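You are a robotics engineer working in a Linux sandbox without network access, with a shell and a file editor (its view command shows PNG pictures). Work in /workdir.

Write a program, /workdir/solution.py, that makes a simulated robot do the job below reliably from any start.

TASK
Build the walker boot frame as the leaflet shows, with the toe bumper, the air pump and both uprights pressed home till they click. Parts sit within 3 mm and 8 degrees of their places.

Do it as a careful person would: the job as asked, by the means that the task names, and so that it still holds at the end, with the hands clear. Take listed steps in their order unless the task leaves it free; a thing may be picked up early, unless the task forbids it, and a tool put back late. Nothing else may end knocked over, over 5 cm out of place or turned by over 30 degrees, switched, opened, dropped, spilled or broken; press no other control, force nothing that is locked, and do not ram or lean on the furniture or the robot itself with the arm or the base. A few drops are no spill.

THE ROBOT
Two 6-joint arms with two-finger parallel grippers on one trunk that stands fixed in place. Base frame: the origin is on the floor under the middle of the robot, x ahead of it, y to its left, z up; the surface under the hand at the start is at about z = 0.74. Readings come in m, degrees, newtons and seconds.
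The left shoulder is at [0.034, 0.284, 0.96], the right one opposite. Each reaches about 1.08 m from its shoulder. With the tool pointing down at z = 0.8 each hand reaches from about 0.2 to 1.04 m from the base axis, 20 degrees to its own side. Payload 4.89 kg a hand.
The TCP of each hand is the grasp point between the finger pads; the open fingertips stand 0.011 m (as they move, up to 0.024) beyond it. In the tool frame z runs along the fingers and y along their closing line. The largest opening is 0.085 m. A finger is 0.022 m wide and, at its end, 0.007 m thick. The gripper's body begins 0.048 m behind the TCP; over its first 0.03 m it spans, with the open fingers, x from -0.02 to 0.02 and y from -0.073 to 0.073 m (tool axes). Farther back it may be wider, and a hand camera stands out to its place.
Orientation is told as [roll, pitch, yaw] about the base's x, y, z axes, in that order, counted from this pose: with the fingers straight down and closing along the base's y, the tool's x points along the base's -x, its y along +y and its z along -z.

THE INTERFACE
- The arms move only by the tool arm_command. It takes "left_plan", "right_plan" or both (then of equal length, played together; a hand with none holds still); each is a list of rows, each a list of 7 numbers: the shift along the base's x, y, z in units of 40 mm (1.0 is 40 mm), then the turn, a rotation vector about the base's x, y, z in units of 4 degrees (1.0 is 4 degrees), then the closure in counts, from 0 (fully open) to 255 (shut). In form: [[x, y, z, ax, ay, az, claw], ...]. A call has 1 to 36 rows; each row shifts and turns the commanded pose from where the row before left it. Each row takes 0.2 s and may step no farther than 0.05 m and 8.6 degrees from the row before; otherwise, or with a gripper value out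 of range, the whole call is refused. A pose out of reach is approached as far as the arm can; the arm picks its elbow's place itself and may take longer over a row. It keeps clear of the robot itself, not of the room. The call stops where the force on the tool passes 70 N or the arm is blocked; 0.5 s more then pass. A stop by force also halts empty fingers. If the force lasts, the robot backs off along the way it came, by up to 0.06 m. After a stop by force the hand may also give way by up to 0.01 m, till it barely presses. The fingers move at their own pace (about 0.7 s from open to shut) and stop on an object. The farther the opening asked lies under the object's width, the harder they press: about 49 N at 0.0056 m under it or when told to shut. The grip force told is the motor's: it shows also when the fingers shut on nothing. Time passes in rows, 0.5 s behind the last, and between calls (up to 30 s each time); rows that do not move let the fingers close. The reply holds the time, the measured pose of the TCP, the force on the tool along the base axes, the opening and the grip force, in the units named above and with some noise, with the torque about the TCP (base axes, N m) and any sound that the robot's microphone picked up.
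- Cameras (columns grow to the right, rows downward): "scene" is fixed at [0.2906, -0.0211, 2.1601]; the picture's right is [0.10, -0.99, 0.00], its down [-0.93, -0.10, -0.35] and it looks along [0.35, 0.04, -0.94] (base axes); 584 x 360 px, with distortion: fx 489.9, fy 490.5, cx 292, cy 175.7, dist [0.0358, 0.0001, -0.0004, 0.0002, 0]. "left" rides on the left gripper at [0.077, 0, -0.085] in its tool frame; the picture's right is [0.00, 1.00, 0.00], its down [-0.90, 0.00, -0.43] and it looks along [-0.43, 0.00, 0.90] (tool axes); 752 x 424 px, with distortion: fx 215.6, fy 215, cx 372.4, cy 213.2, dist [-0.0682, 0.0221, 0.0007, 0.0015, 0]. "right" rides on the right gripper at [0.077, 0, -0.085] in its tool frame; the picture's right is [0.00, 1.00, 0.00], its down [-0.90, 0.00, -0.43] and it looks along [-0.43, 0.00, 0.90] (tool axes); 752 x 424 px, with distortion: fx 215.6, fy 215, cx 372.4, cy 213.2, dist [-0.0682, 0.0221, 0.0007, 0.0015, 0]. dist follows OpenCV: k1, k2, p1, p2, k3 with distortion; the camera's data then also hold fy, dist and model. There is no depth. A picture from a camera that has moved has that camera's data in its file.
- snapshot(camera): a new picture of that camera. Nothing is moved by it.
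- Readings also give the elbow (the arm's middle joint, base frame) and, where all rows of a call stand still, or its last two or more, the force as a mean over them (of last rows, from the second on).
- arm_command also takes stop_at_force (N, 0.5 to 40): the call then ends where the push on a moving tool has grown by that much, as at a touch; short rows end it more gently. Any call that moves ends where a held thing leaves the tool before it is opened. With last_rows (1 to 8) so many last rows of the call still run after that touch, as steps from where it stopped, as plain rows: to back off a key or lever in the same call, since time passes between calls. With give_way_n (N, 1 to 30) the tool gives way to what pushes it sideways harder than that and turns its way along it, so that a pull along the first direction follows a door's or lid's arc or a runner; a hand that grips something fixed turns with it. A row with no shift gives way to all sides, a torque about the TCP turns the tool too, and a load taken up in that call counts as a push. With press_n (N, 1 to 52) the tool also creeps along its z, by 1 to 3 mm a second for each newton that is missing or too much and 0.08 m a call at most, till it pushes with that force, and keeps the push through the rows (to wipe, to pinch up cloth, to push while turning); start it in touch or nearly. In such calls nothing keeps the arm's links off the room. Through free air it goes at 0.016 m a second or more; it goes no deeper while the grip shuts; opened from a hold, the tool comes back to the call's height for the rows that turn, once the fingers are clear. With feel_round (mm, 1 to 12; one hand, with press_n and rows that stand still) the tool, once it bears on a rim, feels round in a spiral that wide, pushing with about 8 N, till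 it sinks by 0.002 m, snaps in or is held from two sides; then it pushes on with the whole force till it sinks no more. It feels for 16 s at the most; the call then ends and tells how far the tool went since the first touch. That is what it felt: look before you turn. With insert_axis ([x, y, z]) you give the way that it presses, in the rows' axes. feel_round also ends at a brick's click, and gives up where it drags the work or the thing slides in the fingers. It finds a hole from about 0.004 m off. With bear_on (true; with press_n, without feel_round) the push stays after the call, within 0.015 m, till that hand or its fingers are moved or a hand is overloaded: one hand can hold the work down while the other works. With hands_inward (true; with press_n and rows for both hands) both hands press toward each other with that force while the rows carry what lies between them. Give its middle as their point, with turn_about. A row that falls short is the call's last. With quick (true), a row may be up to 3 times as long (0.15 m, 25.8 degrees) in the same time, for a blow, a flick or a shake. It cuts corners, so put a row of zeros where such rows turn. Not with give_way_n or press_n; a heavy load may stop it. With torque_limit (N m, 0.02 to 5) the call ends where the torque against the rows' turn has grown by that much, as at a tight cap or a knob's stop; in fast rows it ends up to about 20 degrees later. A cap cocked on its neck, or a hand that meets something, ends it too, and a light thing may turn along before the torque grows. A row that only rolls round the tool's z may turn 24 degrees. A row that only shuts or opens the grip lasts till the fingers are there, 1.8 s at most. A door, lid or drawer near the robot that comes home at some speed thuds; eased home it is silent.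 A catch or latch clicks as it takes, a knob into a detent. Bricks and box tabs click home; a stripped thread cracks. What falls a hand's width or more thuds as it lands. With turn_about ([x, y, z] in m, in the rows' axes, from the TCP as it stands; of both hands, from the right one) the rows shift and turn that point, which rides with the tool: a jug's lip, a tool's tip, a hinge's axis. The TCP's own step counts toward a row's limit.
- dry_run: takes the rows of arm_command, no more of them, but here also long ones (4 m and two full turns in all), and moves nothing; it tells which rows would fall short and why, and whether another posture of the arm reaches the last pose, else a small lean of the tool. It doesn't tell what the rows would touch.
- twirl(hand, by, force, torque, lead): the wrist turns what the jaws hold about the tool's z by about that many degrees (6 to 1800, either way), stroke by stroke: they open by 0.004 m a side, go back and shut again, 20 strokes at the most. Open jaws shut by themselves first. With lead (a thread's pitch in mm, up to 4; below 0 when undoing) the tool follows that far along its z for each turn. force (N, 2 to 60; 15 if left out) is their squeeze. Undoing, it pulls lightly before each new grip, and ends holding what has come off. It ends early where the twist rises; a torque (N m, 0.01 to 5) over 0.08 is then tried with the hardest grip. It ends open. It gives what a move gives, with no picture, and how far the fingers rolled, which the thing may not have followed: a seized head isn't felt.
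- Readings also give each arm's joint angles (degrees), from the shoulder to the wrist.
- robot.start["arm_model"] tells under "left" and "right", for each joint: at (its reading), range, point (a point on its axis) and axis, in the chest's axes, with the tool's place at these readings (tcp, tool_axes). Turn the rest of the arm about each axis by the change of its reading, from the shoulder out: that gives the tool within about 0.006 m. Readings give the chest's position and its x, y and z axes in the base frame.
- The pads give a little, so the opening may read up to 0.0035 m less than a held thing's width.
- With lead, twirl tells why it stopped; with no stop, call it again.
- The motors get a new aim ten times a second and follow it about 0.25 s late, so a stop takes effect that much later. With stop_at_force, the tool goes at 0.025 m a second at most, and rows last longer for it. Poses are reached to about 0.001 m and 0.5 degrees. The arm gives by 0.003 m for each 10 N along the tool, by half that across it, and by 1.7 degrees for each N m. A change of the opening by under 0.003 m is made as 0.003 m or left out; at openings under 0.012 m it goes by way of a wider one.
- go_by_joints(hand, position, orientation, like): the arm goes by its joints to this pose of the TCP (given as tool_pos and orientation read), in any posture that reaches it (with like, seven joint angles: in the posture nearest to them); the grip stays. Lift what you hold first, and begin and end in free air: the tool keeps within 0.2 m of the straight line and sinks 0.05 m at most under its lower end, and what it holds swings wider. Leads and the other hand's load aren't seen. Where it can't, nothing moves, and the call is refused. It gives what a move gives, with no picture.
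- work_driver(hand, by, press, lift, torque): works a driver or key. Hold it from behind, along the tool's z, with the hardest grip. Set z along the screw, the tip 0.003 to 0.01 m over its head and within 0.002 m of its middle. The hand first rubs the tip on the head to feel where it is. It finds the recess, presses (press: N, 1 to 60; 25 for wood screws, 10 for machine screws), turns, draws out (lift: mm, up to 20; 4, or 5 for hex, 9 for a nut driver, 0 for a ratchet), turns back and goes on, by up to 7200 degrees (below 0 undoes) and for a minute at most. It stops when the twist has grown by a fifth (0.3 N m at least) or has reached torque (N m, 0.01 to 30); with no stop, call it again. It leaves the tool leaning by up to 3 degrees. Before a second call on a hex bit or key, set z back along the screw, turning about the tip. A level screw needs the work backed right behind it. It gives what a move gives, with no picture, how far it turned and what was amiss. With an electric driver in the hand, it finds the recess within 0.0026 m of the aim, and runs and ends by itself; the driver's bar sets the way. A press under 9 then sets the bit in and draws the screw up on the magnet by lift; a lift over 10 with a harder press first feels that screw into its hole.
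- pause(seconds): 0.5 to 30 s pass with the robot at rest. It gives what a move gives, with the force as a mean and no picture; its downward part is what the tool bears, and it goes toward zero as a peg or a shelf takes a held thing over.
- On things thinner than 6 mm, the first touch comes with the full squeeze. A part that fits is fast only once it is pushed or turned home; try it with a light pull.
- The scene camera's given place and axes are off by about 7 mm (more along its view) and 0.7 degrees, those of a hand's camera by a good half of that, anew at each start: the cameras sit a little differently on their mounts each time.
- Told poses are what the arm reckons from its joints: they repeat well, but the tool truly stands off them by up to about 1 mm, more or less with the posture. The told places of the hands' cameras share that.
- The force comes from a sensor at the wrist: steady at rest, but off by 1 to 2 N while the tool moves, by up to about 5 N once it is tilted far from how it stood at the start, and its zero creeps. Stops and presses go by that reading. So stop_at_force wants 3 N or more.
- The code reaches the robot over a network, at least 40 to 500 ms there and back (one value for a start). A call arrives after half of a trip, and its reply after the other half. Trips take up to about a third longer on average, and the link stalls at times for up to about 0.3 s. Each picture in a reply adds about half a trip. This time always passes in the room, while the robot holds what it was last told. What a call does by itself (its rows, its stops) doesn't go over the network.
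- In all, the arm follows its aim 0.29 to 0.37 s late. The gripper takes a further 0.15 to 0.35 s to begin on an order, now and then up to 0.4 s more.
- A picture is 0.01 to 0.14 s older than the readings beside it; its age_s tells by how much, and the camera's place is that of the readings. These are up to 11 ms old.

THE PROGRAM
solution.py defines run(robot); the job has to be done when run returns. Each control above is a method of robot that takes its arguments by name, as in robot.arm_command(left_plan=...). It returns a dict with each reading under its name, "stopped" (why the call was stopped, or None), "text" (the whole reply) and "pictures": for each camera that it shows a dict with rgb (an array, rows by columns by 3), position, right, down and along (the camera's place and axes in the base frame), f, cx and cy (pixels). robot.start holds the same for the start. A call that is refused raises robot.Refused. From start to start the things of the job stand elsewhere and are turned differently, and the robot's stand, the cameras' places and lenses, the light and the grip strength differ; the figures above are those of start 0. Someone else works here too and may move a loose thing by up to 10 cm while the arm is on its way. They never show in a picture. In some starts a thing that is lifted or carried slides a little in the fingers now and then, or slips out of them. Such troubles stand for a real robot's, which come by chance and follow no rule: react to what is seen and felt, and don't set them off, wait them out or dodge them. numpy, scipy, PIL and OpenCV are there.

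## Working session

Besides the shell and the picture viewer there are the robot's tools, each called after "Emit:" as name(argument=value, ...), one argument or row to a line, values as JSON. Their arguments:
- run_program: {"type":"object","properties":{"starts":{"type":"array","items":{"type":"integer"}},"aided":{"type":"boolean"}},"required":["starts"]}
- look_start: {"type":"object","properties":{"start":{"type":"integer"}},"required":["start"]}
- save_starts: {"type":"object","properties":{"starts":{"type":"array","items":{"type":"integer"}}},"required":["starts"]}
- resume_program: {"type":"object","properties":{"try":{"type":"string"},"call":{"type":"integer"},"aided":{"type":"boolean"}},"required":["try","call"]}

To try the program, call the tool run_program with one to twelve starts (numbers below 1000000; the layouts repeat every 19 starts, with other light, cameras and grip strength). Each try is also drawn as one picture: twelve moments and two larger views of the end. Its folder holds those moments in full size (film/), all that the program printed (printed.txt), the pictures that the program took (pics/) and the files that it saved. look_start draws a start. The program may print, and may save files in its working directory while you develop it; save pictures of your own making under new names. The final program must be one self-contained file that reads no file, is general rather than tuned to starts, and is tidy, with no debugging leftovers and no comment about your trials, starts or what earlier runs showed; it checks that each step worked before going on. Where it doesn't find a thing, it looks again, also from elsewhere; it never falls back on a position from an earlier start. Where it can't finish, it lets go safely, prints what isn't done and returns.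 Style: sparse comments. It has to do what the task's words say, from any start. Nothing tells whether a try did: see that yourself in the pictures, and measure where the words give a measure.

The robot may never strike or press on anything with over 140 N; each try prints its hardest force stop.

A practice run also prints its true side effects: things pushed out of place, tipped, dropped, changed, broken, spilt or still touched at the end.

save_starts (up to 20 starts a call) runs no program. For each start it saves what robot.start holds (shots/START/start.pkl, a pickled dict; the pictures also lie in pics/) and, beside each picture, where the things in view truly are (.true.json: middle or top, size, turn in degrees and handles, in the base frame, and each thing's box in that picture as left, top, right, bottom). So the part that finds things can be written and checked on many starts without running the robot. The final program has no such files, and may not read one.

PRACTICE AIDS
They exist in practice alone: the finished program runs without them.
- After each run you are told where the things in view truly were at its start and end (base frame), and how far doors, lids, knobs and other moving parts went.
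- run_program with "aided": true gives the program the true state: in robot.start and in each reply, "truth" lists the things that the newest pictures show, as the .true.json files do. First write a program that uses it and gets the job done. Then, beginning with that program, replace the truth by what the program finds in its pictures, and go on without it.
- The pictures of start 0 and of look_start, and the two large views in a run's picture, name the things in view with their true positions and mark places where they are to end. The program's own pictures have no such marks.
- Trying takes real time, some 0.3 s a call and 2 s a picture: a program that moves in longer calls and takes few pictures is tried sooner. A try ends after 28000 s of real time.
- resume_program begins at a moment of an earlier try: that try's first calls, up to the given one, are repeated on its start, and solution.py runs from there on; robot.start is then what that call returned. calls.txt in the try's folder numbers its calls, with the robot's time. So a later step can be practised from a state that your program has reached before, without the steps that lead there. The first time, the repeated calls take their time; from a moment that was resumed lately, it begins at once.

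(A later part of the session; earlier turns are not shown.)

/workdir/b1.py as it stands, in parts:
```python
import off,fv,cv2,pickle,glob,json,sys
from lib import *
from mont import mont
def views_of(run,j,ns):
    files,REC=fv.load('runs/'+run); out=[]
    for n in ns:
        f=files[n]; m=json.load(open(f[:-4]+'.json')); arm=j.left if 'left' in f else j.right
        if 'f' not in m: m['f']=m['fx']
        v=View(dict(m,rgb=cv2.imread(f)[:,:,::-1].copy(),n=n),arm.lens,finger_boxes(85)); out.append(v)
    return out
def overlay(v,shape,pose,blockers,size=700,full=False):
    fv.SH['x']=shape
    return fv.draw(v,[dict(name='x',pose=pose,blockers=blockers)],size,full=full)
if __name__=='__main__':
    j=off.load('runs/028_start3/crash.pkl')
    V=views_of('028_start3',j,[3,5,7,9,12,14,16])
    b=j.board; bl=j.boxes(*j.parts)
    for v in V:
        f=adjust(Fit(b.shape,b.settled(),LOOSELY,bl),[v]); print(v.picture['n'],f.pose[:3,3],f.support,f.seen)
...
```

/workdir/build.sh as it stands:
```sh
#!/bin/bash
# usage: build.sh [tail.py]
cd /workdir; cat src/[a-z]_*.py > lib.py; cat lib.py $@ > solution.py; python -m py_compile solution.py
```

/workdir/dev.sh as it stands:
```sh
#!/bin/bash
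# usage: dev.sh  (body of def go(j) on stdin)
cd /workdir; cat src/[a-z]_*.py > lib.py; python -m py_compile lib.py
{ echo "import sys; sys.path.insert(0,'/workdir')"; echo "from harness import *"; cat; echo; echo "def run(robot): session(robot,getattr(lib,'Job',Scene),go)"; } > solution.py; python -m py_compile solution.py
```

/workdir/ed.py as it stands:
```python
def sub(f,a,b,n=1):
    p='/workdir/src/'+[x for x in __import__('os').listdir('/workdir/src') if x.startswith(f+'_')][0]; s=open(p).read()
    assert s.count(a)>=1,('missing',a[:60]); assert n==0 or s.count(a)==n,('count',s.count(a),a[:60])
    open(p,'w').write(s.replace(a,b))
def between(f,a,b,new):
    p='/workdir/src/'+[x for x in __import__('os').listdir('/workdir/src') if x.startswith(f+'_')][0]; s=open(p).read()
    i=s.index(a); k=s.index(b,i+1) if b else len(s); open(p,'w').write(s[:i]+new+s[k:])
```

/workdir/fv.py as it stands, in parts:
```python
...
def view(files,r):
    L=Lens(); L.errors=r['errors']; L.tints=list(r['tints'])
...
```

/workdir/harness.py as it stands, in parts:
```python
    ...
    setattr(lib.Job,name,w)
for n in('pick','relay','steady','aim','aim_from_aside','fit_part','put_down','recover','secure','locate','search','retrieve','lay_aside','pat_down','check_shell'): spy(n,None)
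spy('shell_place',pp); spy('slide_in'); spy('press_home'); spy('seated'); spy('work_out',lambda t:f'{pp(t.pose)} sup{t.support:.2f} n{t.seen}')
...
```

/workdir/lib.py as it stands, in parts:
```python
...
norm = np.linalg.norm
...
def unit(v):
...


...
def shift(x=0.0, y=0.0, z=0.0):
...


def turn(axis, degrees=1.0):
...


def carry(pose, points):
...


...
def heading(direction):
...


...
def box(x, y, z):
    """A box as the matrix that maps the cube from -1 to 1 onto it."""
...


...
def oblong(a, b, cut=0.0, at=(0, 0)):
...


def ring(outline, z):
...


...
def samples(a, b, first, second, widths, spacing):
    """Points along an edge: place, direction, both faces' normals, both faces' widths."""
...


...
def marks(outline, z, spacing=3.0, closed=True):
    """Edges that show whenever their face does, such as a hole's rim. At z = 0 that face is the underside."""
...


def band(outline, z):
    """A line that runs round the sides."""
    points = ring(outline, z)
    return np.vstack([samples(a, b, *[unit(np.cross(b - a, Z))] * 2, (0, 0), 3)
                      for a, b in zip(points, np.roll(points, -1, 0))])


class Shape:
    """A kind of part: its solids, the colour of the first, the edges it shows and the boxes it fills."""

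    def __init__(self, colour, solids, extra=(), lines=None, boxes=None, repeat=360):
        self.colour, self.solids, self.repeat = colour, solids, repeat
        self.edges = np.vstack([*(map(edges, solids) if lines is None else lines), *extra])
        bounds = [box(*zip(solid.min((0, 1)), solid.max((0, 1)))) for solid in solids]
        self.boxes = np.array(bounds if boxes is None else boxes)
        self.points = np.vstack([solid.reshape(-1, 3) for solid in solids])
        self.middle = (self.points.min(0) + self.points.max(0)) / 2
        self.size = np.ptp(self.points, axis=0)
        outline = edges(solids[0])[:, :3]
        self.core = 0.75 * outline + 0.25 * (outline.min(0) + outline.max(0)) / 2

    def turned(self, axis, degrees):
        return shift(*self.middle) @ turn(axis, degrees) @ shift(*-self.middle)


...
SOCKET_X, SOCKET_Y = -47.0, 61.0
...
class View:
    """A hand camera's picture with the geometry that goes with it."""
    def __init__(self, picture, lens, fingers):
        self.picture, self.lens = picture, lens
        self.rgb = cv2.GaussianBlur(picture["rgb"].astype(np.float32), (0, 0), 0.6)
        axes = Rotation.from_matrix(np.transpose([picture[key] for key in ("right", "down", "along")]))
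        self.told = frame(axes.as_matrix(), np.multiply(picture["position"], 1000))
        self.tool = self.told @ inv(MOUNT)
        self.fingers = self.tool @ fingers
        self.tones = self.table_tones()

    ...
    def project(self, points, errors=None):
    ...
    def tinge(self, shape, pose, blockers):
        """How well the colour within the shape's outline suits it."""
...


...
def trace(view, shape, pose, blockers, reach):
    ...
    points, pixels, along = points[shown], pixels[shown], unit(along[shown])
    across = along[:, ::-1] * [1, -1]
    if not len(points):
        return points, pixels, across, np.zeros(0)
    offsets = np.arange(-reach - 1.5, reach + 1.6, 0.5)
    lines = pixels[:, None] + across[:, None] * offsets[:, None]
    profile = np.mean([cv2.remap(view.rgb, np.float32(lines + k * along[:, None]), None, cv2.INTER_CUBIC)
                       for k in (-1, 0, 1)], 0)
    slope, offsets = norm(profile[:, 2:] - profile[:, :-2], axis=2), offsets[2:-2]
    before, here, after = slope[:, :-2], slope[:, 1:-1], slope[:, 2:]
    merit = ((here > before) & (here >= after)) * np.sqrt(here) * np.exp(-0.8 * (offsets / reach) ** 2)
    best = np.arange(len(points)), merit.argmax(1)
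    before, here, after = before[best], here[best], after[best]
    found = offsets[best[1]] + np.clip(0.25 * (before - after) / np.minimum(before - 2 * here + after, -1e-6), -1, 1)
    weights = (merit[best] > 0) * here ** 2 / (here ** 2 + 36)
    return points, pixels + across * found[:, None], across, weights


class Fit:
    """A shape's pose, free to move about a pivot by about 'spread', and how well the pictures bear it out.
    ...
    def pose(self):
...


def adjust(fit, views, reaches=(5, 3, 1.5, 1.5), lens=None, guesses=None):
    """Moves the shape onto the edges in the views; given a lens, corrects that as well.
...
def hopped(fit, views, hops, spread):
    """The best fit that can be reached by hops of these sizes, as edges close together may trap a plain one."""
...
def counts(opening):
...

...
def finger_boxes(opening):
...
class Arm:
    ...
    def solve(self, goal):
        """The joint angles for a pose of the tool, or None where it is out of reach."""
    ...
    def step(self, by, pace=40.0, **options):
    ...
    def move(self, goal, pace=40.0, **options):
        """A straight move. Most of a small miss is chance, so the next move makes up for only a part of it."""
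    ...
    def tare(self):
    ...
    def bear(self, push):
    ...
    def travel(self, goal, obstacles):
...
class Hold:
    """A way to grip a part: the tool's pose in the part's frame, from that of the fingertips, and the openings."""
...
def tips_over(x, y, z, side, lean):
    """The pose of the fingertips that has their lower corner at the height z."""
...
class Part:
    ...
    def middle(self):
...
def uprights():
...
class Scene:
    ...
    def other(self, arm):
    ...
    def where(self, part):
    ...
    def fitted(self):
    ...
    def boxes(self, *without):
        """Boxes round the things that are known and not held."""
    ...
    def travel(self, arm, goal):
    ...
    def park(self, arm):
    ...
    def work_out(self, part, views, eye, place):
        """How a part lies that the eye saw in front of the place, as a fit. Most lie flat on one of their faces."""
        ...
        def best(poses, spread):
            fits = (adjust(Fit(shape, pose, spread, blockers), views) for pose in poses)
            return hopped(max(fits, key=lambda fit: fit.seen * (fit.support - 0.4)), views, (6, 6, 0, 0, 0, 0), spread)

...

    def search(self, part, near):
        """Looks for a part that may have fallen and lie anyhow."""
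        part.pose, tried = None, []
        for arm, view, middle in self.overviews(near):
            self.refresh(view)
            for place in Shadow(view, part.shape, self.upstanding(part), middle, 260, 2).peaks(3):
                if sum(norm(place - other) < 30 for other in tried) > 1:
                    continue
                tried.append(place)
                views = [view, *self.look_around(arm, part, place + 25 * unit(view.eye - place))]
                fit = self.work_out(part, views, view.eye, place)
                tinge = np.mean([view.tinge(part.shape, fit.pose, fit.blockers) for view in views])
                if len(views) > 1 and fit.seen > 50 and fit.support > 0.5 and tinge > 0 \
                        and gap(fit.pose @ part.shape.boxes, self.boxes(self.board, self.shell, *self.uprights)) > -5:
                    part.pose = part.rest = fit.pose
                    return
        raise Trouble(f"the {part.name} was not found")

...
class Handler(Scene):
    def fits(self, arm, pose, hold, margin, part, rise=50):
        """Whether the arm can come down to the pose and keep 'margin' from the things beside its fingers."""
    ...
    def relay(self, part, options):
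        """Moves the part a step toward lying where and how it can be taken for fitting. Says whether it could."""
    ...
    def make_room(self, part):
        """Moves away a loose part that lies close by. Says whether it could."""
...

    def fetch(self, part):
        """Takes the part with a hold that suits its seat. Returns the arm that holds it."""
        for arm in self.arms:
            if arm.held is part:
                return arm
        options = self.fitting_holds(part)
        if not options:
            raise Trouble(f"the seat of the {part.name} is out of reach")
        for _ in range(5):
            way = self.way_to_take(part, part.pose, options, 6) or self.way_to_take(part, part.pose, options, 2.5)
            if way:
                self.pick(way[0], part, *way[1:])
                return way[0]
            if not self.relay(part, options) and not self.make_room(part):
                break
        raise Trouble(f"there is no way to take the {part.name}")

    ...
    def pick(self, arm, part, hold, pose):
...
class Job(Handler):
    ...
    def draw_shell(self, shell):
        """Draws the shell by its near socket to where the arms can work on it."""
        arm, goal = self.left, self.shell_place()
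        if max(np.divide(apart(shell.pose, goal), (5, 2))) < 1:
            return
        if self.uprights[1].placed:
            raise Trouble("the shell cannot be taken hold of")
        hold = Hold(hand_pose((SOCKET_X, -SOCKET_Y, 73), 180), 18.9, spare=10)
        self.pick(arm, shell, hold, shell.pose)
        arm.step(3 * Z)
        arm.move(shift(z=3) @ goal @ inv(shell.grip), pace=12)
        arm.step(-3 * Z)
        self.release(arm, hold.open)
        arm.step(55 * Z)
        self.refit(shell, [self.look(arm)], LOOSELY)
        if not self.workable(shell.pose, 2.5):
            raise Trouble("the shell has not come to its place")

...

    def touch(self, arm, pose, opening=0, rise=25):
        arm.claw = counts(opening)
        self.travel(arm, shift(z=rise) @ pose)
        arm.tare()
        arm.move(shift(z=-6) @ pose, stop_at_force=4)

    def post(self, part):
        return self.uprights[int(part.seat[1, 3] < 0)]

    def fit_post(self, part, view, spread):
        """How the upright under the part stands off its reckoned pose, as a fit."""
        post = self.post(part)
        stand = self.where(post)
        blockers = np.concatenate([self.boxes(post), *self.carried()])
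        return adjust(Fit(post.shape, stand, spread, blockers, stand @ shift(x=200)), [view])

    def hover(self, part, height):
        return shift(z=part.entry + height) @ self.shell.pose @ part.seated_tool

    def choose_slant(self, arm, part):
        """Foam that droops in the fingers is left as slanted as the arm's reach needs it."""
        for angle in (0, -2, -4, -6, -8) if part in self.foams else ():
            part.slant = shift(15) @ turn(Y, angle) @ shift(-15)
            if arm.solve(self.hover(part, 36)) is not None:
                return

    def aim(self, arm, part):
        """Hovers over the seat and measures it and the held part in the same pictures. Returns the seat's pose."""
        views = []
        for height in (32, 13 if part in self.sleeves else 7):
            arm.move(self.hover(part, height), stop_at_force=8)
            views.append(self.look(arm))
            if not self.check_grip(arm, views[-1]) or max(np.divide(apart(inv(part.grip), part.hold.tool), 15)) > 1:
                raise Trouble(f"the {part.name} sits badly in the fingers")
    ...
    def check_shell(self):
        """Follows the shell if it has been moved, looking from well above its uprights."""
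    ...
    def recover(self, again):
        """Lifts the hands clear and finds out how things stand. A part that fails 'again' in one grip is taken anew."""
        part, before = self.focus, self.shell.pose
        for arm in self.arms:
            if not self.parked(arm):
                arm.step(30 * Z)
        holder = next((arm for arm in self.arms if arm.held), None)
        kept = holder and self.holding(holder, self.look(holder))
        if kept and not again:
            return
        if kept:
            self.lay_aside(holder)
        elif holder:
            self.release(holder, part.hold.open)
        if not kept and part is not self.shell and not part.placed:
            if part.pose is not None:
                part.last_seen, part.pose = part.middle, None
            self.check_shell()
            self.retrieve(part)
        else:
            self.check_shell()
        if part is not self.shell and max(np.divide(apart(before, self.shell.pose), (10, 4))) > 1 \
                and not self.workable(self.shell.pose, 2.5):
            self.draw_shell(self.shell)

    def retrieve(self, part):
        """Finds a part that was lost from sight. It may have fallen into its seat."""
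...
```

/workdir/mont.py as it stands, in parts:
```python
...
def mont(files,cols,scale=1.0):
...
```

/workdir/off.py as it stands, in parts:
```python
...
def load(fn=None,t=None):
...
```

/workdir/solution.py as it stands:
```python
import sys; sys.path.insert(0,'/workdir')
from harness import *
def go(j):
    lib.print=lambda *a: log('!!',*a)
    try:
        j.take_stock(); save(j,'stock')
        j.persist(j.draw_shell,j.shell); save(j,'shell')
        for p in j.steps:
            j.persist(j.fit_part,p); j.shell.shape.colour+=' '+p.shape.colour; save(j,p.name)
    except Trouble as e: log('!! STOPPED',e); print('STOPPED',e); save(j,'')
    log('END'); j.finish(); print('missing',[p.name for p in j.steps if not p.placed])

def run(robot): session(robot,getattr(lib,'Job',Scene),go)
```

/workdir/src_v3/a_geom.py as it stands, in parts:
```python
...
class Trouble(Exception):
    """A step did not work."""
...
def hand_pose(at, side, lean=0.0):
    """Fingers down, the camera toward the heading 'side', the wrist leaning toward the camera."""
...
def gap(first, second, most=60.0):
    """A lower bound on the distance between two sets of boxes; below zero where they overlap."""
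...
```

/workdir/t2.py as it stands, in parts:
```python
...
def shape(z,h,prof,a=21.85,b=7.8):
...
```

View /workdir/v/a.png

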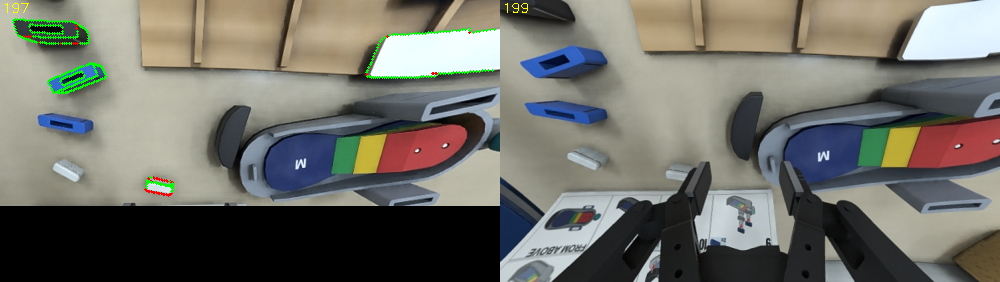

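```bash
cd /workdir && n=$(grep -n 'checkpoint near narrow' runs/038_start1024/log.txt | cut -d: -f1); sed -n "$n,\$p" runs/038_start1024/log.txt | grep -v ' snap ' | grep -E 'tip|LEFT|Trouble' | grep -v refresh | sed -E "s/ T\[[^]]*\]//; s/ +/ /g" | cut -c1-140 | sed -n '14,50p'; sed -n '/def tip_shape/,/^def /p' src/b_shapes.py
```

```text
 truth held upright tip in tool [-3.8 -0.1 23.6] mine [-3.2 0.0 24.4] yaw90.0 tilt0
 fit[grip] far tip v[437] sup0.74 n39 tinge-0.96 d[0.49 -0.10 -0.08 -0.01 -0.10 0.21 -0.01] [719.1 59.4 772.4][0.3 0.0 -89.7]
#438 t712.0 L n17 [222.5 78.4 258.2][-0 0 12] c231 -> [833.6 106.0 1070.2] F[0.7 0.7 1.4] w7.9 g0.0 LEFT-TOOL {'heard': 'thud'} 
!! Trouble: the left arm was stopped: stopped in row 13 (left hand): the held thing left the tool; the commanded pose is now the measured on
 truth AT upright tip [798.0 101.0 748.0] 118/90
>> retrieve far tip
>> search far tip 
>> work_out far tip 
>> fit_part far tip
>> relay far tip 
>> pick left far tip [0.0 22.1 -10.1][0.0 45.0 -90.0] 
 fit[refit] far tip v[458] sup0.63 n114 tinge-0.34 d[0.93 0.38 -0.88 -0.05 0.05 -0.64 -0.00] [795.7 99.7 746.2][90.1 0.0 117.6]
 fit[refit] far tip v[458, 460] sup0.57 n186 tinge-0.74 d[0.27 0.19 -1.06 -0.01 -0.02 0.00 -0.00] [795.9 99.9 746.0][90.0 0.0 117.6]
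 truth held upright tip in tool [5.0 0.2 22.5] mine [0.1 0.0 30.8] yaw118.0 tilt90
 fit[grip] far tip v[464] sup0.39 n70 tinge-0.80 d[0.80 -0.10 -0.71 -0.08 -2.73 0.34 0.03] [795.9 98.8 770.9][87.0 -0.4 117.6]
 truth held upright tip in tool [6.1 0.8 22.2] mine [-0.0 -0.1 30.1] yaw45.0 tilt92
 fit[grip] far tip v[466] sup0.52 n73 tinge-1.00 d[0.84 0.26 -0.39 0.20 2.70 -0.48 0.02] [709.1 68.6 780.4][93.0 0.6 45.0]
>> relay far tip 
>> pick right far tip [0.0 19.8 23.5][180.0 60.0 90.0] 
 truth AT upright tip [713.0 64.0 756.0] 45/90
 fit[refit] far tip v[473] sup0.54 n78 tinge-0.33 d[-1.07 -0.36 -1.04 0.01 0.01 0.30 -0.00] [709.3 66.4 754.6][90.0 -0.0 45.4]
 fit[refit] far tip v[473, 475] sup0.54 n156 tinge-0.33 d[0.13 -0.18 -1.35 0.01 0.01 -0.04 -0.00] [709.4 66.2 754.3][90.0 0.0 45.4]
 truth held upright tip in tool [6.8 0.4 25.1] mine [-0.7 0.0 22.4] yaw46.0 tilt90
 fit[grip] far tip v[479] sup0.55 n78 tinge-0.32 d[-0.06 -0.16 0.47 0.10 0.10 -0.19 -0.02] [709.1 66.8 779.2][90.1 0.2 45.5]
 truth held upright tip in tool [6.8 -0.1 26.7] mine [-0.7 -0.2 22.9] yaw91.0 tilt180
 fit[grip] far tip v[481] sup0.51 n93 tinge-1.00 d[1.33 1.20 -0.49 -0.01 0.08 -0.09 -0.06] [717.9 58.7 772.3][-0.1 0.1 90.3]
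>> pick left far tip [-17.7 0.0 28.3][180.0 40.0 180.0] 
 fit[refit] far tip v[488] sup0.62 n64 tinge0.15 d[-0.58 1.08 0.11 -0.05 -0.02 0.89 -0.00] [717.6 59.5 747.9][-0.0 0.0 90.8]
 fit[refit] far tip v[488, 490] sup0.60 n103 tinge-0.10 d[-0.03 -0.69 2.12 -0.01 -0.04 0.01 -0.00] [717.4 64.4 749.9][-0.0 0.0 90.6]
 truth held upright tip in tool [3.2 -0.4 20.8] mine [-2.9 0.0 23.5] yaw91.0 tilt180
 fit[grip] far tip v[494] sup0.64 n35 tinge-0.17 d[-1.16 0.08 -1.31 0.03 4.03 -0.10 0.05] [717.3 63.4 776.3][-0.1 4.2 90.8]
>> aim left far tip
 truth held upright tip in tool [3.9 0.4 21.3] mine [-3.3 0.1 22.4] yaw-78.0 tilt176
 fit[grip] far tip v[497] sup0.53 n35 tinge-0.28 d[-0.21 0.34 0.21 0.12 0.54 -0.22 0.02] [945.7 138.0 1029.3][-0.5 0.9 -77.6]
 truth held upright tip in tool [4.3 -0.8 20.1] mine [-3.4 0.4 22.6] yaw-78.0 tilt175
 fit[grip] far tip v[499] sup0.43 n35 tinge-0.08 d[-0.45 -0.16 -0.42 0.01 0.51 -0.01 0.04] [944.3 138.2 1013.1][-0.2 0.4 -77.6]
>> aim_from_aside left far tip
def tip_shape():
    profile = [(0, 0), (0, 21), (0.4, 22.5), (1.3, 23.6), (2.5, 24)]
    rings = [ring(oblong(21.85 - inset, 7.8 - inset, 2.6), z) for inset, z in profile]
    groove = [band(rings[0][:, :2], z) for z in (15.7, 16.8)]
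    return Shape("white", [np.array(rings)], [marks(oblong(16.5, 3.5), 0), *groove], repeat=180)


def bumper_shape():
```

```bash
cd /workdir && ls -t fallen | grep tip | head -3; cat s5.py | head -30; cat > s6.py <<'EOF'
"""s6.py dump... : crops of work_out views round the truth, with the fit"""
import sys,pickle,off,cv2
from lib import *
from mont import mont
def get(fn):
    D=pickle.load(open(fn,'rb')); j=off.load(D['state']); views=[]
    for p in j.fitted(): j.shell.shape.colour+=' '+p.shape.colour
    for pic,left,fing in D['views']:
        lens=(j.left if left else j.right).lens; t=list(lens.tints); v=View(pic,lens,finger_boxes(60)); lens.tints=t; v.fingers=fing; views.append(v)
    p=j.parts[D['part']]; T=min(D['truth'],key=lambda t:norm(np.array(t['centre'][:2])*1000-D['place'][:2])) if D['truth'] else None
    return D,j,p,views,T
if __name__=='__main__':
    ims=[]
    for fn in sys.argv[1:]:
        D,j,p,views,T=get(fn); c=np.array(T['centre'])*1000; print(fn,c,T['yaw'],T['tilt'],carry(D['pose'],p.shape.middle),D['pose'][:3,2])
        for v in views:
            u=v.project(c); r=int(max(22,0.9*p.shape.size.max()*215/norm(v.eye-c))); im=cv2.getRectSubPix(np.ascontiguousarray(v.picture['rgb'][:,:,::-1]),(2*r,2*r),tuple(map(float,u)))
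            ims.append(cv2.resize(im,(200,200),interpolation=cv2.INTER_CUBIC))
    cv2.imwrite('v/a.png',mont(ims,5))
EOF
python s6.py $(ls -t fallen/*tip* | head -4)
```

```text
1798782120_tip_456.pkl
1798782119_tip_433.pkl
1798779106_tip_2028.pkl
"""s5.py run part n1,n2,.. : offline work_out"""
from b1 import *
import time
np.set_printoptions(precision=1,suppress=True)
run=sys.argv[1]; j=off.load(f'runs/{run}/crash.pkl'); p=[q for q in j.parts if q.name==sys.argv[2]][0]; p.pose=None; p.placed=False; p.grip=None
ims=[]
for a in sys.argv[3:]:
    V=views_of(run,j,list(map(int,a.split(',')))); t=time.time()
    P=list(Shadow(V[0],p.shape,j.upstanding(p),carry(V[0].told,[0,-60,300])*[1,1,0]+[0,0,740],260,2).peaks(3))
    pl=min(P,key=lambda q:norm(V[1].project(q)-[372,170]))
    f=j.work_out(p,V,V[0].eye,pl)
    print(a,pl,carry(f.pose,p.shape.middle),Rotation.from_matrix(f.pose[:3,:3]).as_euler('xyz',degrees=True),'%.2f'%f.support,f.seen,'tinge %.2f'%np.mean([v.tinge(p.shape,f.pose,f.blockers) for v in V]),'%.0fs'%(time.time()-t))
    ims+=[overlay(v,p.shape,f.pose,f.blockers,300) for v in V]
cv2.imwrite('v/a.png',mont(ims,5))
fallen/1798782120_tip_456.pkl [798. 101. 748.] 118.0 90 [805.4 104.8 747. ] [ 0.9  0.5 -0. ]
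fallen/1798782119_tip_433.pkl [ 985. -232.  752.] -55.0 0 [ 984.9 -230.9  750.6] [-0.  0.  1.]
fallen/1798779106_tip_2028.pkl [803. -59. 748.] -174.0 90 [804.2 -58.4 747.5] [-0.1  1.  -0. ]
fallen/1798779049_tip_2000.pkl [744.  59. 756.] -3.0 90 [745.   59.5 754.9] [-0. -1.  0.]
```

View /workdir/v/a.png

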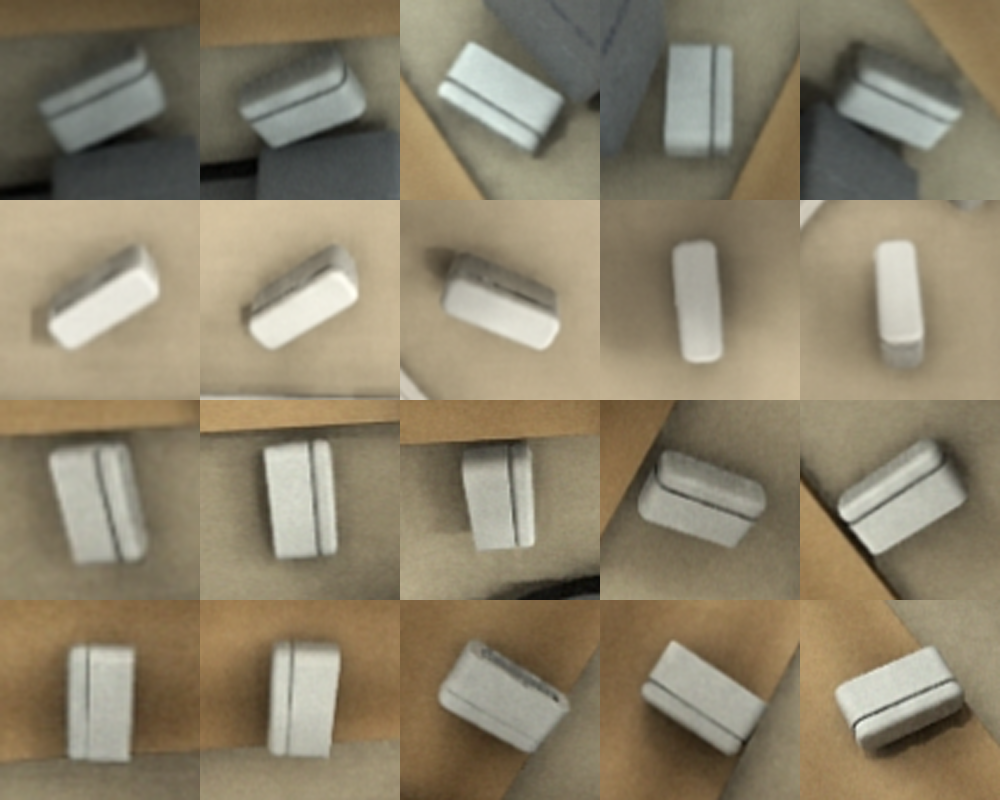

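```bash
cd /workdir && cat > /tmp/t.py <<'EOF'
import sys; sys.path.insert(0,'/workdir')
from s6 import *
import lib
D,j,p,V,T=get('fallen/1798782120_tip_456.pkl'); sh=p.shape; B=j.boxes(j.board)
def show(tag,f): print(tag,carry(f.pose,sh.middle),f.pose[:3,2].round(2),'sup %.2f n%d merit %.0f'%(f.support,f.seen,f.seen*(f.support-.4)),[round(v.tinge(sh,f.pose,B),2) for v in V])
for yaw in (118,298):
    P=shift(798,101,748)@turn(Z,yaw)@turn(X,90)@shift(*-sh.middle)
    show(yaw,adjust(Fit(sh,P,(4,4,1,.05,.05,4),B),V))
_h=lib.hopped
def h(fit,*a):
    show('in',fit); r=_h(fit,*a); show('out',r); return r
lib.hopped=h
show('res',j.work_out(p,V,D['eye'],D['place']))
for v in V:
    u=v.project(carry(P,sh.core)).astype(int); print(np.median(v.tones[u[:,1],u[:,0]],0).round(2).tolist())
EOF
python /tmp/t.py; sed -n 75,90p src/b_shapes.py
```

```text
118 [798.2 101.4 747.9] [0.9 0.5 0. ] sup 0.41 n558 merit 5 [np.float32(0.62), np.float32(0.51), np.float32(1.0), np.float32(0.98), np.float32(0.69)]
298 [798.2 101.1 747.1] [-0.9 -0.5  0. ] sup 0.60 n413 merit 84 [np.float32(0.13), np.float32(0.04), np.float32(1.0), np.float32(0.98), np.float32(0.15)]
in [800.4 103.4 751.6] [ 0.7  0.3 -0.7] sup 0.47 n531 merit 38 [np.float32(0.66), np.float32(0.38), np.float32(1.0), np.float32(0.62), np.float32(0.88)]
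out [800.4 103.4 751.6] [ 0.7  0.3 -0.7] sup 0.47 n531 merit 38 [np.float32(0.66), np.float32(0.38), np.float32(1.0), np.float32(0.62), np.float32(0.88)]
in [805.4 104.8 747. ] [ 0.9  0.5 -0. ] sup 0.58 n516 merit 93 [np.float32(0.02), np.float32(0.25), np.float32(-0.1), np.float32(-0.32), np.float32(0.23)]
out [805.4 104.8 747. ] [ 0.9  0.5 -0. ] sup 0.58 n516 merit 93 [np.float32(0.02), np.float32(0.25), np.float32(-0.1), np.float32(-0.32), np.float32(0.23)]
res [805.4 104.8 747. ] [ 0.9  0.5 -0. ] sup 0.58 n516 merit 93 [np.float32(0.02), np.float32(0.25), np.float32(-0.1), np.float32(-0.32), np.float32(0.23)]
[-0.07000000029802322, 0.14000000059604645, -0.09000000357627869]
[-0.07000000029802322, 0.12999999523162842, -0.11999999731779099]
[-0.07999999821186066, 0.15000000596046448, 0.2800000011920929]
[-0.07999999821186066, 0.14000000059604645, 0.18000000715255737]
[-0.07000000029802322, 0.12999999523162842, -0.029999999329447746]
        self.middle = (self.points.min(0) + self.points.max(0)) / 2
        self.size = np.ptp(self.points, axis=0)
        outline = edges(solids[0])[:, :3]
        self.core = 0.75 * outline + 0.25 * (outline.min(0) + outline.max(0)) / 2

    def turned(self, axis, degrees):
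        return shift(*self.middle) @ turn(axis, degrees) @ shift(*-self.middle)


FLOOR, INSIDE, SOCKET_TOP, SOCKET_FOOT = 30.0, 32.0, 95.0, 45.5
SOCKET_X, SOCKET_Y = -47.0, 61.0
PEG_X, PEG_TOP = -94.85, 68.0
NIPPLE_X, NIPPLE_TOP, BOSS_TOP = -146.85, 72.0, 60.0
TONGUE_X, TONGUE_TOP = 143.1, 42.0
```

```bash
cd /workdir && cat > s7.py <<'EOF'
"""evaluate work_out on the dumps that have a truth near the place"""
import sys,glob,time; from s6 import *
from multiprocessing import Pool
def one(fn):
    D,j,p,V,T=get(fn)
    if not T: return
    c=np.array(T['centre'])*1000
    if c[2]<700 or norm(np.cross(unit(D['place']-D['eye']),c-D['eye']))>60: return
    f=j.work_out(p,V,D['eye'],D['place']); m=carry(f.pose,p.shape.middle)
    return '%s %-18s err %4.1f tilt %3.0f/%3.0f yaw %4.0f/%4.0f sup %.2f n%d tinge %.2f'%(fn[-14:-4],p.name,norm(m-c),T['tilt'],np.degrees(np.arccos(np.clip(f.pose[2,2],-1,1))),T['yaw'],heading(f.pose[:3,0]),f.support,f.seen,np.mean([v.tinge(p.shape,f.pose,f.blockers) for v in V]))
if __name__=='__main__':
    with Pool(2) as P:
        for r in P.map(one,sorted(glob.glob('fallen/*%s*'%(sys.argv[1] if len(sys.argv)>1 else ''))),1):
            if r: print(r)
EOF
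ls fallen | wc -l; export OMP_NUM_THREADS=1; python s7.py tip; cat > /tmp/e1.py <<'EOF'
from ed import *
between('b','def band(outline, z):','class Shape:','''def groove(outline, z):
    """A thin dark line round the sides. The widths mark it as such."""
    points = ring(outline, z)
    return np.vstack([samples(a, b, *[unit(np.cross(b - a, Z))] * 2, (0, -1), 1.5)
                      for a, b in zip(points, np.roll(points, -1, 0))])


''')
sub('b','''    groove = [band(rings[0][:, :2], z) for z in (15.7, 16.8)]
    return Shape("white", [np.array(rings)], [marks(oblong(16.5, 3.5), 0), *groove], repeat=180)''','''    extra = [marks(oblong(16.5, 3.5), 0), groove(rings[0][:, :2], 16.25)]
    return Shape("white", [np.array(rings)], extra, repeat=180)''')
sub('c','''        axes = Rotation.from_matrix(np.transpose([picture[key]''','''        self.grooves = cv2.morphologyEx(self.rgb.mean(2), cv2.MORPH_BLACKHAT, np.ones((5, 5)))
        axes = Rotation.from_matrix(np.transpose([picture[key]''')
sub('c','''    slope, offsets = norm(profile[:, 2:] - profile[:, :-2], axis=2), offsets[2:-2]
''','''    depth = cv2.remap(view.grooves, np.float32(lines[:, 1:-1]), None, cv2.INTER_CUBIC).clip(0)
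    slope = np.where(widths[shown, 1:] < 0, 0.6 * depth, norm(profile[:, 2:] - profile[:, :-2], axis=2))
    offsets = offsets[2:-2]
''')
EOF
python /tmp/e1.py && ./build.sh && echo after && python s7.py tip
```

```text
122
6_tip_1835 far tip            err  1.9 tilt  90/ 90 yaw  116/ 116 sup 0.75 n516 tinge 0.85
8_tip_1863 far tip            err  2.0 tilt  90/ 90 yaw  134/ 134 sup 0.73 n517 tinge 0.83
9_tip_1891 far tip            err  1.4 tilt  90/ 90 yaw  135/ -45 sup 0.71 n514 tinge 0.87
0_tip_1972 near tip           err  1.2 tilt  90/ 90 yaw  -80/ 100 sup 0.72 n416 tinge 0.66
9_tip_2000 near tip           err  1.5 tilt  90/ 90 yaw   -3/ 178 sup 0.76 n454 tinge 0.84
6_tip_2028 near tip           err  1.5 tilt  90/ 92 yaw -174/-175 sup 0.79 n424 tinge 0.78
19_tip_433 far tip            err  1.8 tilt   0/  0 yaw  -55/ -55 sup 0.74 n338 tinge 0.79
20_tip_456 far tip            err  8.4 tilt  90/ 90 yaw  118/ 118 sup 0.58 n516 tinge 0.02
after
6_tip_1835 far tip            err  2.0 tilt  90/ 90 yaw  116/ 116 sup 0.75 n518 tinge 0.85
8_tip_1863 far tip            err  2.1 tilt  90/ 90 yaw  134/ 133 sup 0.77 n519 tinge 0.84
9_tip_1891 far tip            err  1.5 tilt  90/ 90 yaw  135/ -45 sup 0.75 n515 tinge 0.88
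0_tip_1972 near tip           err  0.8 tilt  90/ 90 yaw  -80/ 100 sup 0.79 n418 tinge 0.63
9_tip_2000 near tip           err  1.5 tilt  90/ 90 yaw   -3/  -2 sup 0.74 n455 tinge 0.84
6_tip_2028 near tip           err  1.6 tilt  90/ 90 yaw -174/-174 sup 0.82 n410 tinge 0.77
19_tip_433 far tip            err  1.5 tilt   0/  0 yaw  -55/ -55 sup 0.69 n339 tinge 0.80
20_tip_456 far tip            err  1.2 tilt  90/ 90 yaw  118/ -62 sup 0.69 n415 tinge 0.42
```

```bash
cd /workdir && cat > /tmp/t.py <<'EOF'
import sys; sys.path.insert(0,'/workdir')
from s6 import *
import glob
for fn in sorted(glob.glob('fallen/*tip*')):
    D,j,p,V,T=get(fn); sh=p.shape; B=j.boxes(j.board); c=np.array(T['centre'])*1000; out=[]
    for k in (0,180):
        P=shift(*c)@turn(Z,T['yaw'])@turn(X,T['tilt']+k)@shift(*-sh.middle)
        f=hopped(adjust(Fit(sh,P,(4,4,1,.05,.05,4),B),V),V,(6,6,0,0,0,0),(4,4,1,.05,.05,4)); out.append('z%s sup %.2f n%d merit %3.0f moved %.1f'%(f.pose[:3,2].round(1),f.support,f.seen,f.seen*(f.support-.4),norm(carry(f.pose,sh.middle)-c)))
    print(fn[-12:-4],*out,sep=' | ')
EOF
python /tmp/t.py
```

```text
tip_1835 | z[ 0.9  0.4 -0. ] sup 0.75 n518 merit 180 moved 2.0 | z[-0.9 -0.4  0. ] sup 0.44 n418 merit  15 moved 2.9
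tip_1863 | z[ 0.7  0.7 -0. ] sup 0.77 n519 merit 190 moved 2.1 | z[-0.7 -0.7  0. ] sup 0.47 n418 merit  28 moved 2.3
tip_1891 | z[ 0.7  0.7 -0. ] sup 0.75 n515 merit 183 moved 1.4 | z[-0.7 -0.7 -0. ] sup 0.44 n416 merit  16 moved 1.9
tip_1972 | z[-1.  -0.2 -0. ] sup 0.79 n418 merit 162 moved 0.8 | z[1.  0.2 0. ] sup 0.47 n501 merit  35 moved 1.4
tip_2000 | z[-0. -1. -0.] sup 0.74 n455 merit 157 moved 1.5 | z[0. 1. 0.] sup 0.43 n451 merit  14 moved 1.8
tip_2028 | z[-0.1  1.  -0. ] sup 0.82 n410 merit 171 moved 1.6 | z[ 0.1 -1.  -0. ] sup 0.48 n540 merit  46 moved 2.4
_tip_433 | z[0. 0. 1.] sup 0.68 n339 merit  93 moved 1.4 | z[-0. -0. -1.] sup 0.53 n518 merit  66 moved 3.6
_tip_456 | z[0.9 0.5 0. ] sup 0.36 n560 merit -25 moved 0.5 | z[-0.9 -0.5 -0. ] sup 0.69 n415 merit 120 moved 1.2
```

```bash
cd /workdir && sed -n '/^def box/,$p' src/a_geom.py && cat > /tmp/e1.py <<'EOF'
from ed import *
between('h','''        hold = Hold(hand_pose((SOCKET_X, -SOCKET_Y, 73), 180), 18.9, spare=10)''','''        arm.step(3 * Z)''','''        holds = [Hold(tips_over(SOCKET_X, -SOCKET_Y, 73, 180, lean), 18.9, spare=10) for lean in (0, 15, 30, 45)]
        hold = next((hold for hold in holds if all(arm.solve(shift(8, 0, z) @ pose @ hold.tool) is not None
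                                                   for pose in (shell.pose, goal) for z in (0, 55))), None)
        if hold is None or self.uprights[1].placed:
            raise Trouble("the shell cannot be taken hold of")
        self.pick(arm, shell, hold, shell.pose)
''')
sub('h','''        if self.uprights[1].placed:
            raise Trouble("the shell cannot be taken hold of")
''','')
between('h','''    def touch(self, arm''','''    def post(self''','')
sub('g','''    def fetch(self, part):''','''    def touch(self, arm, pose, opening=0, rise=25):
        arm.claw = counts(opening)
        self.travel(arm, shift(z=rise) @ pose)
        arm.tare()
        arm.move(shift(z=-6) @ pose, stop_at_force=4)

    def drag(self, part):
        """Drags a hemmed-in part by its top to where there is more room. Says whether it could."""
        boxes, heights = part.pose @ part.shape.boxes, carry(part.pose, part.shape.points)[:, 2]
        beside = [other for other in self.boxes(part) if other[2, 3] + abs(other[2, :3]).sum() > heights.min() + 4]
        top = next(z for z in np.arange(heights.max(), heights.min(), -1)
                   if gap(shift(*part.middle[:2], z)[None] * [7, 7, 1, 1], boxes) <= 0)

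        def room(by):
            return min(gap(shift(*by) @ boxes, np.array(beside), 45), 45, part.middle[0] + by[0] - 660)

        moves = [carry(turn(Z, angle), distance * X) for distance in (25, 40, 55) for angle in range(0, 360, 20)]
        moves = [by for by in moves if room(by) > room(0 * by) + 8
                 and all(room(share * by) > min(2, room(0 * by) - 1) for share in (0.2, 0.4, 0.6, 0.8))]
        for by, lean, side, arm in itertools.product(sorted(moves, key=room, reverse=True), (0, 15, 30),
                                                     (180, 135, 225, 90, 270), self.arms):
            hold = Hold(tips_over(*part.middle[:2], top, side, lean), 0, spare=0)
            if all(self.fits(arm, shift(*share * by) @ hold.tool, hold, 1.5, part) for share in (0, 0.5, 1)):
                self.park(self.other(arm))
                self.touch(arm, hold.tool)
                arm.bear(11)
                arm.step(by, 8, stop_at_force=20)
                arm.step(50 * Z)
                self.search(part, part.middle + by)
                return True
        return False

    def fetch(self, part):''')
sub('g','''            if not self.relay(part, options) and not self.make_room(part):''','''            if not (self.relay(part, options) or self.make_room(part) or self.drag(part)):''')
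sub('f','''    def search(self, part, near):
        """Looks for a part that may have fallen and lie anyhow."""
        part.pose, tried = None, []''','''    def search(self, part, near):
        """Looks for a part that may have fallen and lie anyhow."""
        part.last_seen, part.pose, tried = near, None, []''')
between('h','''        if not kept and part is not self.shell and not part.placed:''','''        if part is not self.shell and max(''','''        lost = part is not self.shell and not part.placed
        if lost and part.pose is not None:
            part.last_seen, part.pose = part.middle, None
        self.check_shell()
        if lost:
            self.retrieve(part)
''')
sub('f','key=lambda fit: fit.seen * (fit.support - 0.4))','key=lambda fit: fit.seen ** 0.5 * (fit.support - 0.35))')
EOF
export OMP_NUM_THREADS=1; python s7.py > /tmp/before.txt; python /tmp/e1.py && ./build.sh && python s7.py > /tmp/after.txt; cat /tmp/after.txt; diff /tmp/before.txt /tmp/after.txt | grep '<'
```

```text
def box(x, y, z):
    """A box as the matrix that maps the cube from -1 to 1 onto it."""
    ends = np.array([x, y, z], float)
    return frame(np.diag(abs(ends[:, 1] - ends[:, 0]) / 2), ends.mean(1))


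def bar(a, b, half, beyond=0.0):
    along = unit(np.subtract(b, a))
    across = unit(np.cross(along, Z if abs(along[2]) < 0.9 else X))
    length = norm(np.subtract(b, a)) / 2 + beyond
    return frame(np.c_[along * length, across * half, np.cross(along, across) * half], np.add(a, b) / 2)


def gap(first, second, most=60.0):
    """A lower bound on the distance between two sets of boxes; below zero where they overlap."""
    spans = [abs(boxes[:, :3, :3]).sum(2) for boxes in (first, second)]
    rough = abs(first[:, None, :3, 3] - second[None, :, :3, 3]) - spans[0][:, None] - spans[1][None]
    i, j = np.nonzero(rough.max(2) < most)
    if not len(i):
        return most
    a, b = first[i, :3, :3].swapaxes(1, 2), second[j, :3, :3].swapaxes(1, 2)
    axes = unit(np.concatenate([a, b, np.cross(a[:, :, None], b[:, None]).reshape(-1, 9, 3)], 1))
    sizes = abs(axes @ np.concatenate([a, b], 1).swapaxes(1, 2)).sum(2)
    offsets = abs(axes @ (first[i, :3, 3] - second[j, :3, 3])[..., None])[..., 0]
    return min(most, np.where(sizes > 1e-3, offsets - sizes, -np.inf).max(1).min())


def hidden(eye, points, boxes, slack=2.0):
    """Which points lie more than 'slack' behind the surface of a box, seen from the eye."""
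    into = inv(boxes)
    start = (into[:, :3, :3] @ eye + into[:, :3, 3])[:, None]
    rays = (points - eye) @ into[:, :3, :3].swapaxes(1, 2) + 1e-12
    low, high = (-1 - start) / rays, (1 - start) / rays
    enter, leave = np.minimum(low, high).max(2), np.maximum(low, high).min(2)
    return ((enter < leave) & (leave > 0) & (enter < 1 - slack / norm(points - eye, axis=1))).any(0)


0_wide_298 far wide guide     err  1.3 tilt   0/180 yaw  -90/  90 sup 0.89 n630 tinge 0.71
narrow_379 far narrow guide   err  1.8 tilt  90/ 90 yaw   32/-148 sup 0.88 n488 tinge 0.83
6_tip_1835 far tip            err  2.0 tilt  90/ 90 yaw  116/ 116 sup 0.75 n518 tinge 0.85
8_tip_1863 far tip            err  2.1 tilt  90/ 90 yaw  134/ 133 sup 0.77 n519 tinge 0.84
9_tip_1891 far tip            err  1.5 tilt  90/ 90 yaw  135/ -45 sup 0.75 n515 tinge 0.88
0_tip_1972 near tip           err  0.8 tilt  90/ 90 yaw  -80/ 100 sup 0.79 n418 tinge 0.63
9_tip_2000 near tip           err  1.5 tilt  90/ 90 yaw   -3/  -2 sup 0.74 n455 tinge 0.84
6_tip_2028 near tip           err  1.6 tilt  90/ 90 yaw -174/-174 sup 0.82 n410 tinge 0.77
bumper_205 bumper             err  1.1 tilt   0/  0 yaw -101/-101 sup 0.77 n468 tinge 0.95
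bumper_222 bumper             err  1.9 tilt   0/  0 yaw -103/-103 sup 0.84 n427 tinge 0.79
bumper_239 bumper             err  2.0 tilt   0/  0 yaw -103/-103 sup 0.83 n437 tinge 0.80
bumper_256 bumper             err  2.0 tilt   0/  0 yaw -103/-103 sup 0.83 n441 tinge 0.84
19_tip_433 far tip            err  1.5 tilt   0/  0 yaw  -55/ -55 sup 0.69 n339 tinge 0.80
20_tip_456 far tip            err  1.2 tilt  90/ 90 yaw  118/ -62 sup 0.69 n415 tinge 0.42
```

```bash
cd /workdir && cat > /tmp/e1.py <<'EOF'
from ed import *
sub('g','''        top = next(z for z in np.arange(heights.max(), heights.min(), -1)
                   if gap(shift(*part.middle[:2], z)[None] * [7, 7, 1, 1], boxes) <= 0)
''','''        top = heights.max()
        while top > heights.min() and gap(shift(*part.middle[:2], top) @ box((-7, 7), (-7, 7), (0, 2))[None], boxes) > 0:
            top -= 1
''')
EOF
python /tmp/e1.py; sed -i "s/'pat_down','check_shell')/'pat_down','check_shell','drag')/" harness.py; { cat drop2.txt; echo "SEED=1; P=.6; LAST='bumper'; N=lambda p: 0"; } | ./dev.sh
```

```text
(no output)
```

Emit:
resume_program(
  try="038_start1026",
  call=185,
  aided=true,
)

```text
start 1026: the program ran to its end; ended at 1177 s after 383 calls; force stops 3, the hardest at 142 N; side effects: none; picture: runs/039_start1026/film.png
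truly, at the start (base frame, m): boot shell middle [0.902, 0.089, 0.787], turned -94.0 degrees; foam insole middle [0.726, -0.091, 0.762], turned -91.0 degrees; green heel wedge middle [0.802, 0.469, 0.744], turned -98.0 degrees; yellow heel wedge middle [0.906, 0.406, 0.744], turned -115.0 degrees; red heel wedge middle [0.688, 0.439, 0.744], turned -67.0 degrees; wide strap guide middle [0.683, -0.346, 0.754], turned -108.0 degrees; narrow strap guide middle [0.793, -0.314, 0.754], turned -74.0 degrees; upright tip middle [0.961, -0.21, 0.752], turned -101.0 degrees; wide strap guide middle [0.74, -0.333, 0.754], turned -92.0 degrees; narrow strap guide middle [0.852, -0.345, 0.754], turned -102.0 degrees; upright tip middle [0.932, -0.364, 0.752], turned -125.0 degrees; toe bumper middle [0.884, -0.169, 0.758], turned -96.0 degrees; air pump middle [1.047, 0.268, 0.757], turned -98.0 degrees; boot upright middle [0.695, 0.19, 0.761], turned -1.0 degrees; boot upright middle [0.771, 0.188, 0.761], turned -1.0 degrees; boot parts board middle [0.73, 0.042, 0.749], turned -91.0 degrees
truly, at the end (base frame, m): boot shell middle [0.894, 0.082, 0.787], turned -78.0 degrees; foam insole middle [0.896, 0.075, 0.776], turned -78.0 degrees; green heel wedge middle [0.884, 0.125, 0.784], turned -78.0 degrees; yellow heel wedge middle [0.882, 0.137, 0.793], turned -78.0 degrees; red heel wedge middle [0.88, 0.15, 0.802], turned -78.0 degrees; wide strap guide middle [0.683, -0.346, 0.754], turned -108.0 degrees; narrow strap guide middle [0.793, -0.314, 0.754], turned -74.0 degrees; upright tip middle [0.961, -0.21, 0.752], turned -101.0 degrees; wide strap guide middle [0.74, -0.333, 0.754], turned -92.0 degrees; narrow strap guide middle [0.852, -0.345, 0.754], turned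 -102.0 degrees; upright tip middle [0.932, -0.364, 0.752], turned -125.0 degrees; toe bumper middle [0.881, -0.123, 0.756], turned 163.0 degrees; air pump middle [0.863, 0.225, 0.817], turned -174.0 degrees; boot upright middle [0.695, 0.19, 0.761], turned -1.0 degrees; boot upright middle [0.771, 0.188, 0.761], turned -1.0 degrees
STOPPED the bumper could not be put in its place
missing ['bumper', 'far upright', 'near upright', 'far wide guide', 'near wide guide', 'far narrow guide', 'near narrow guide', 'far tip', 'near tip']
```

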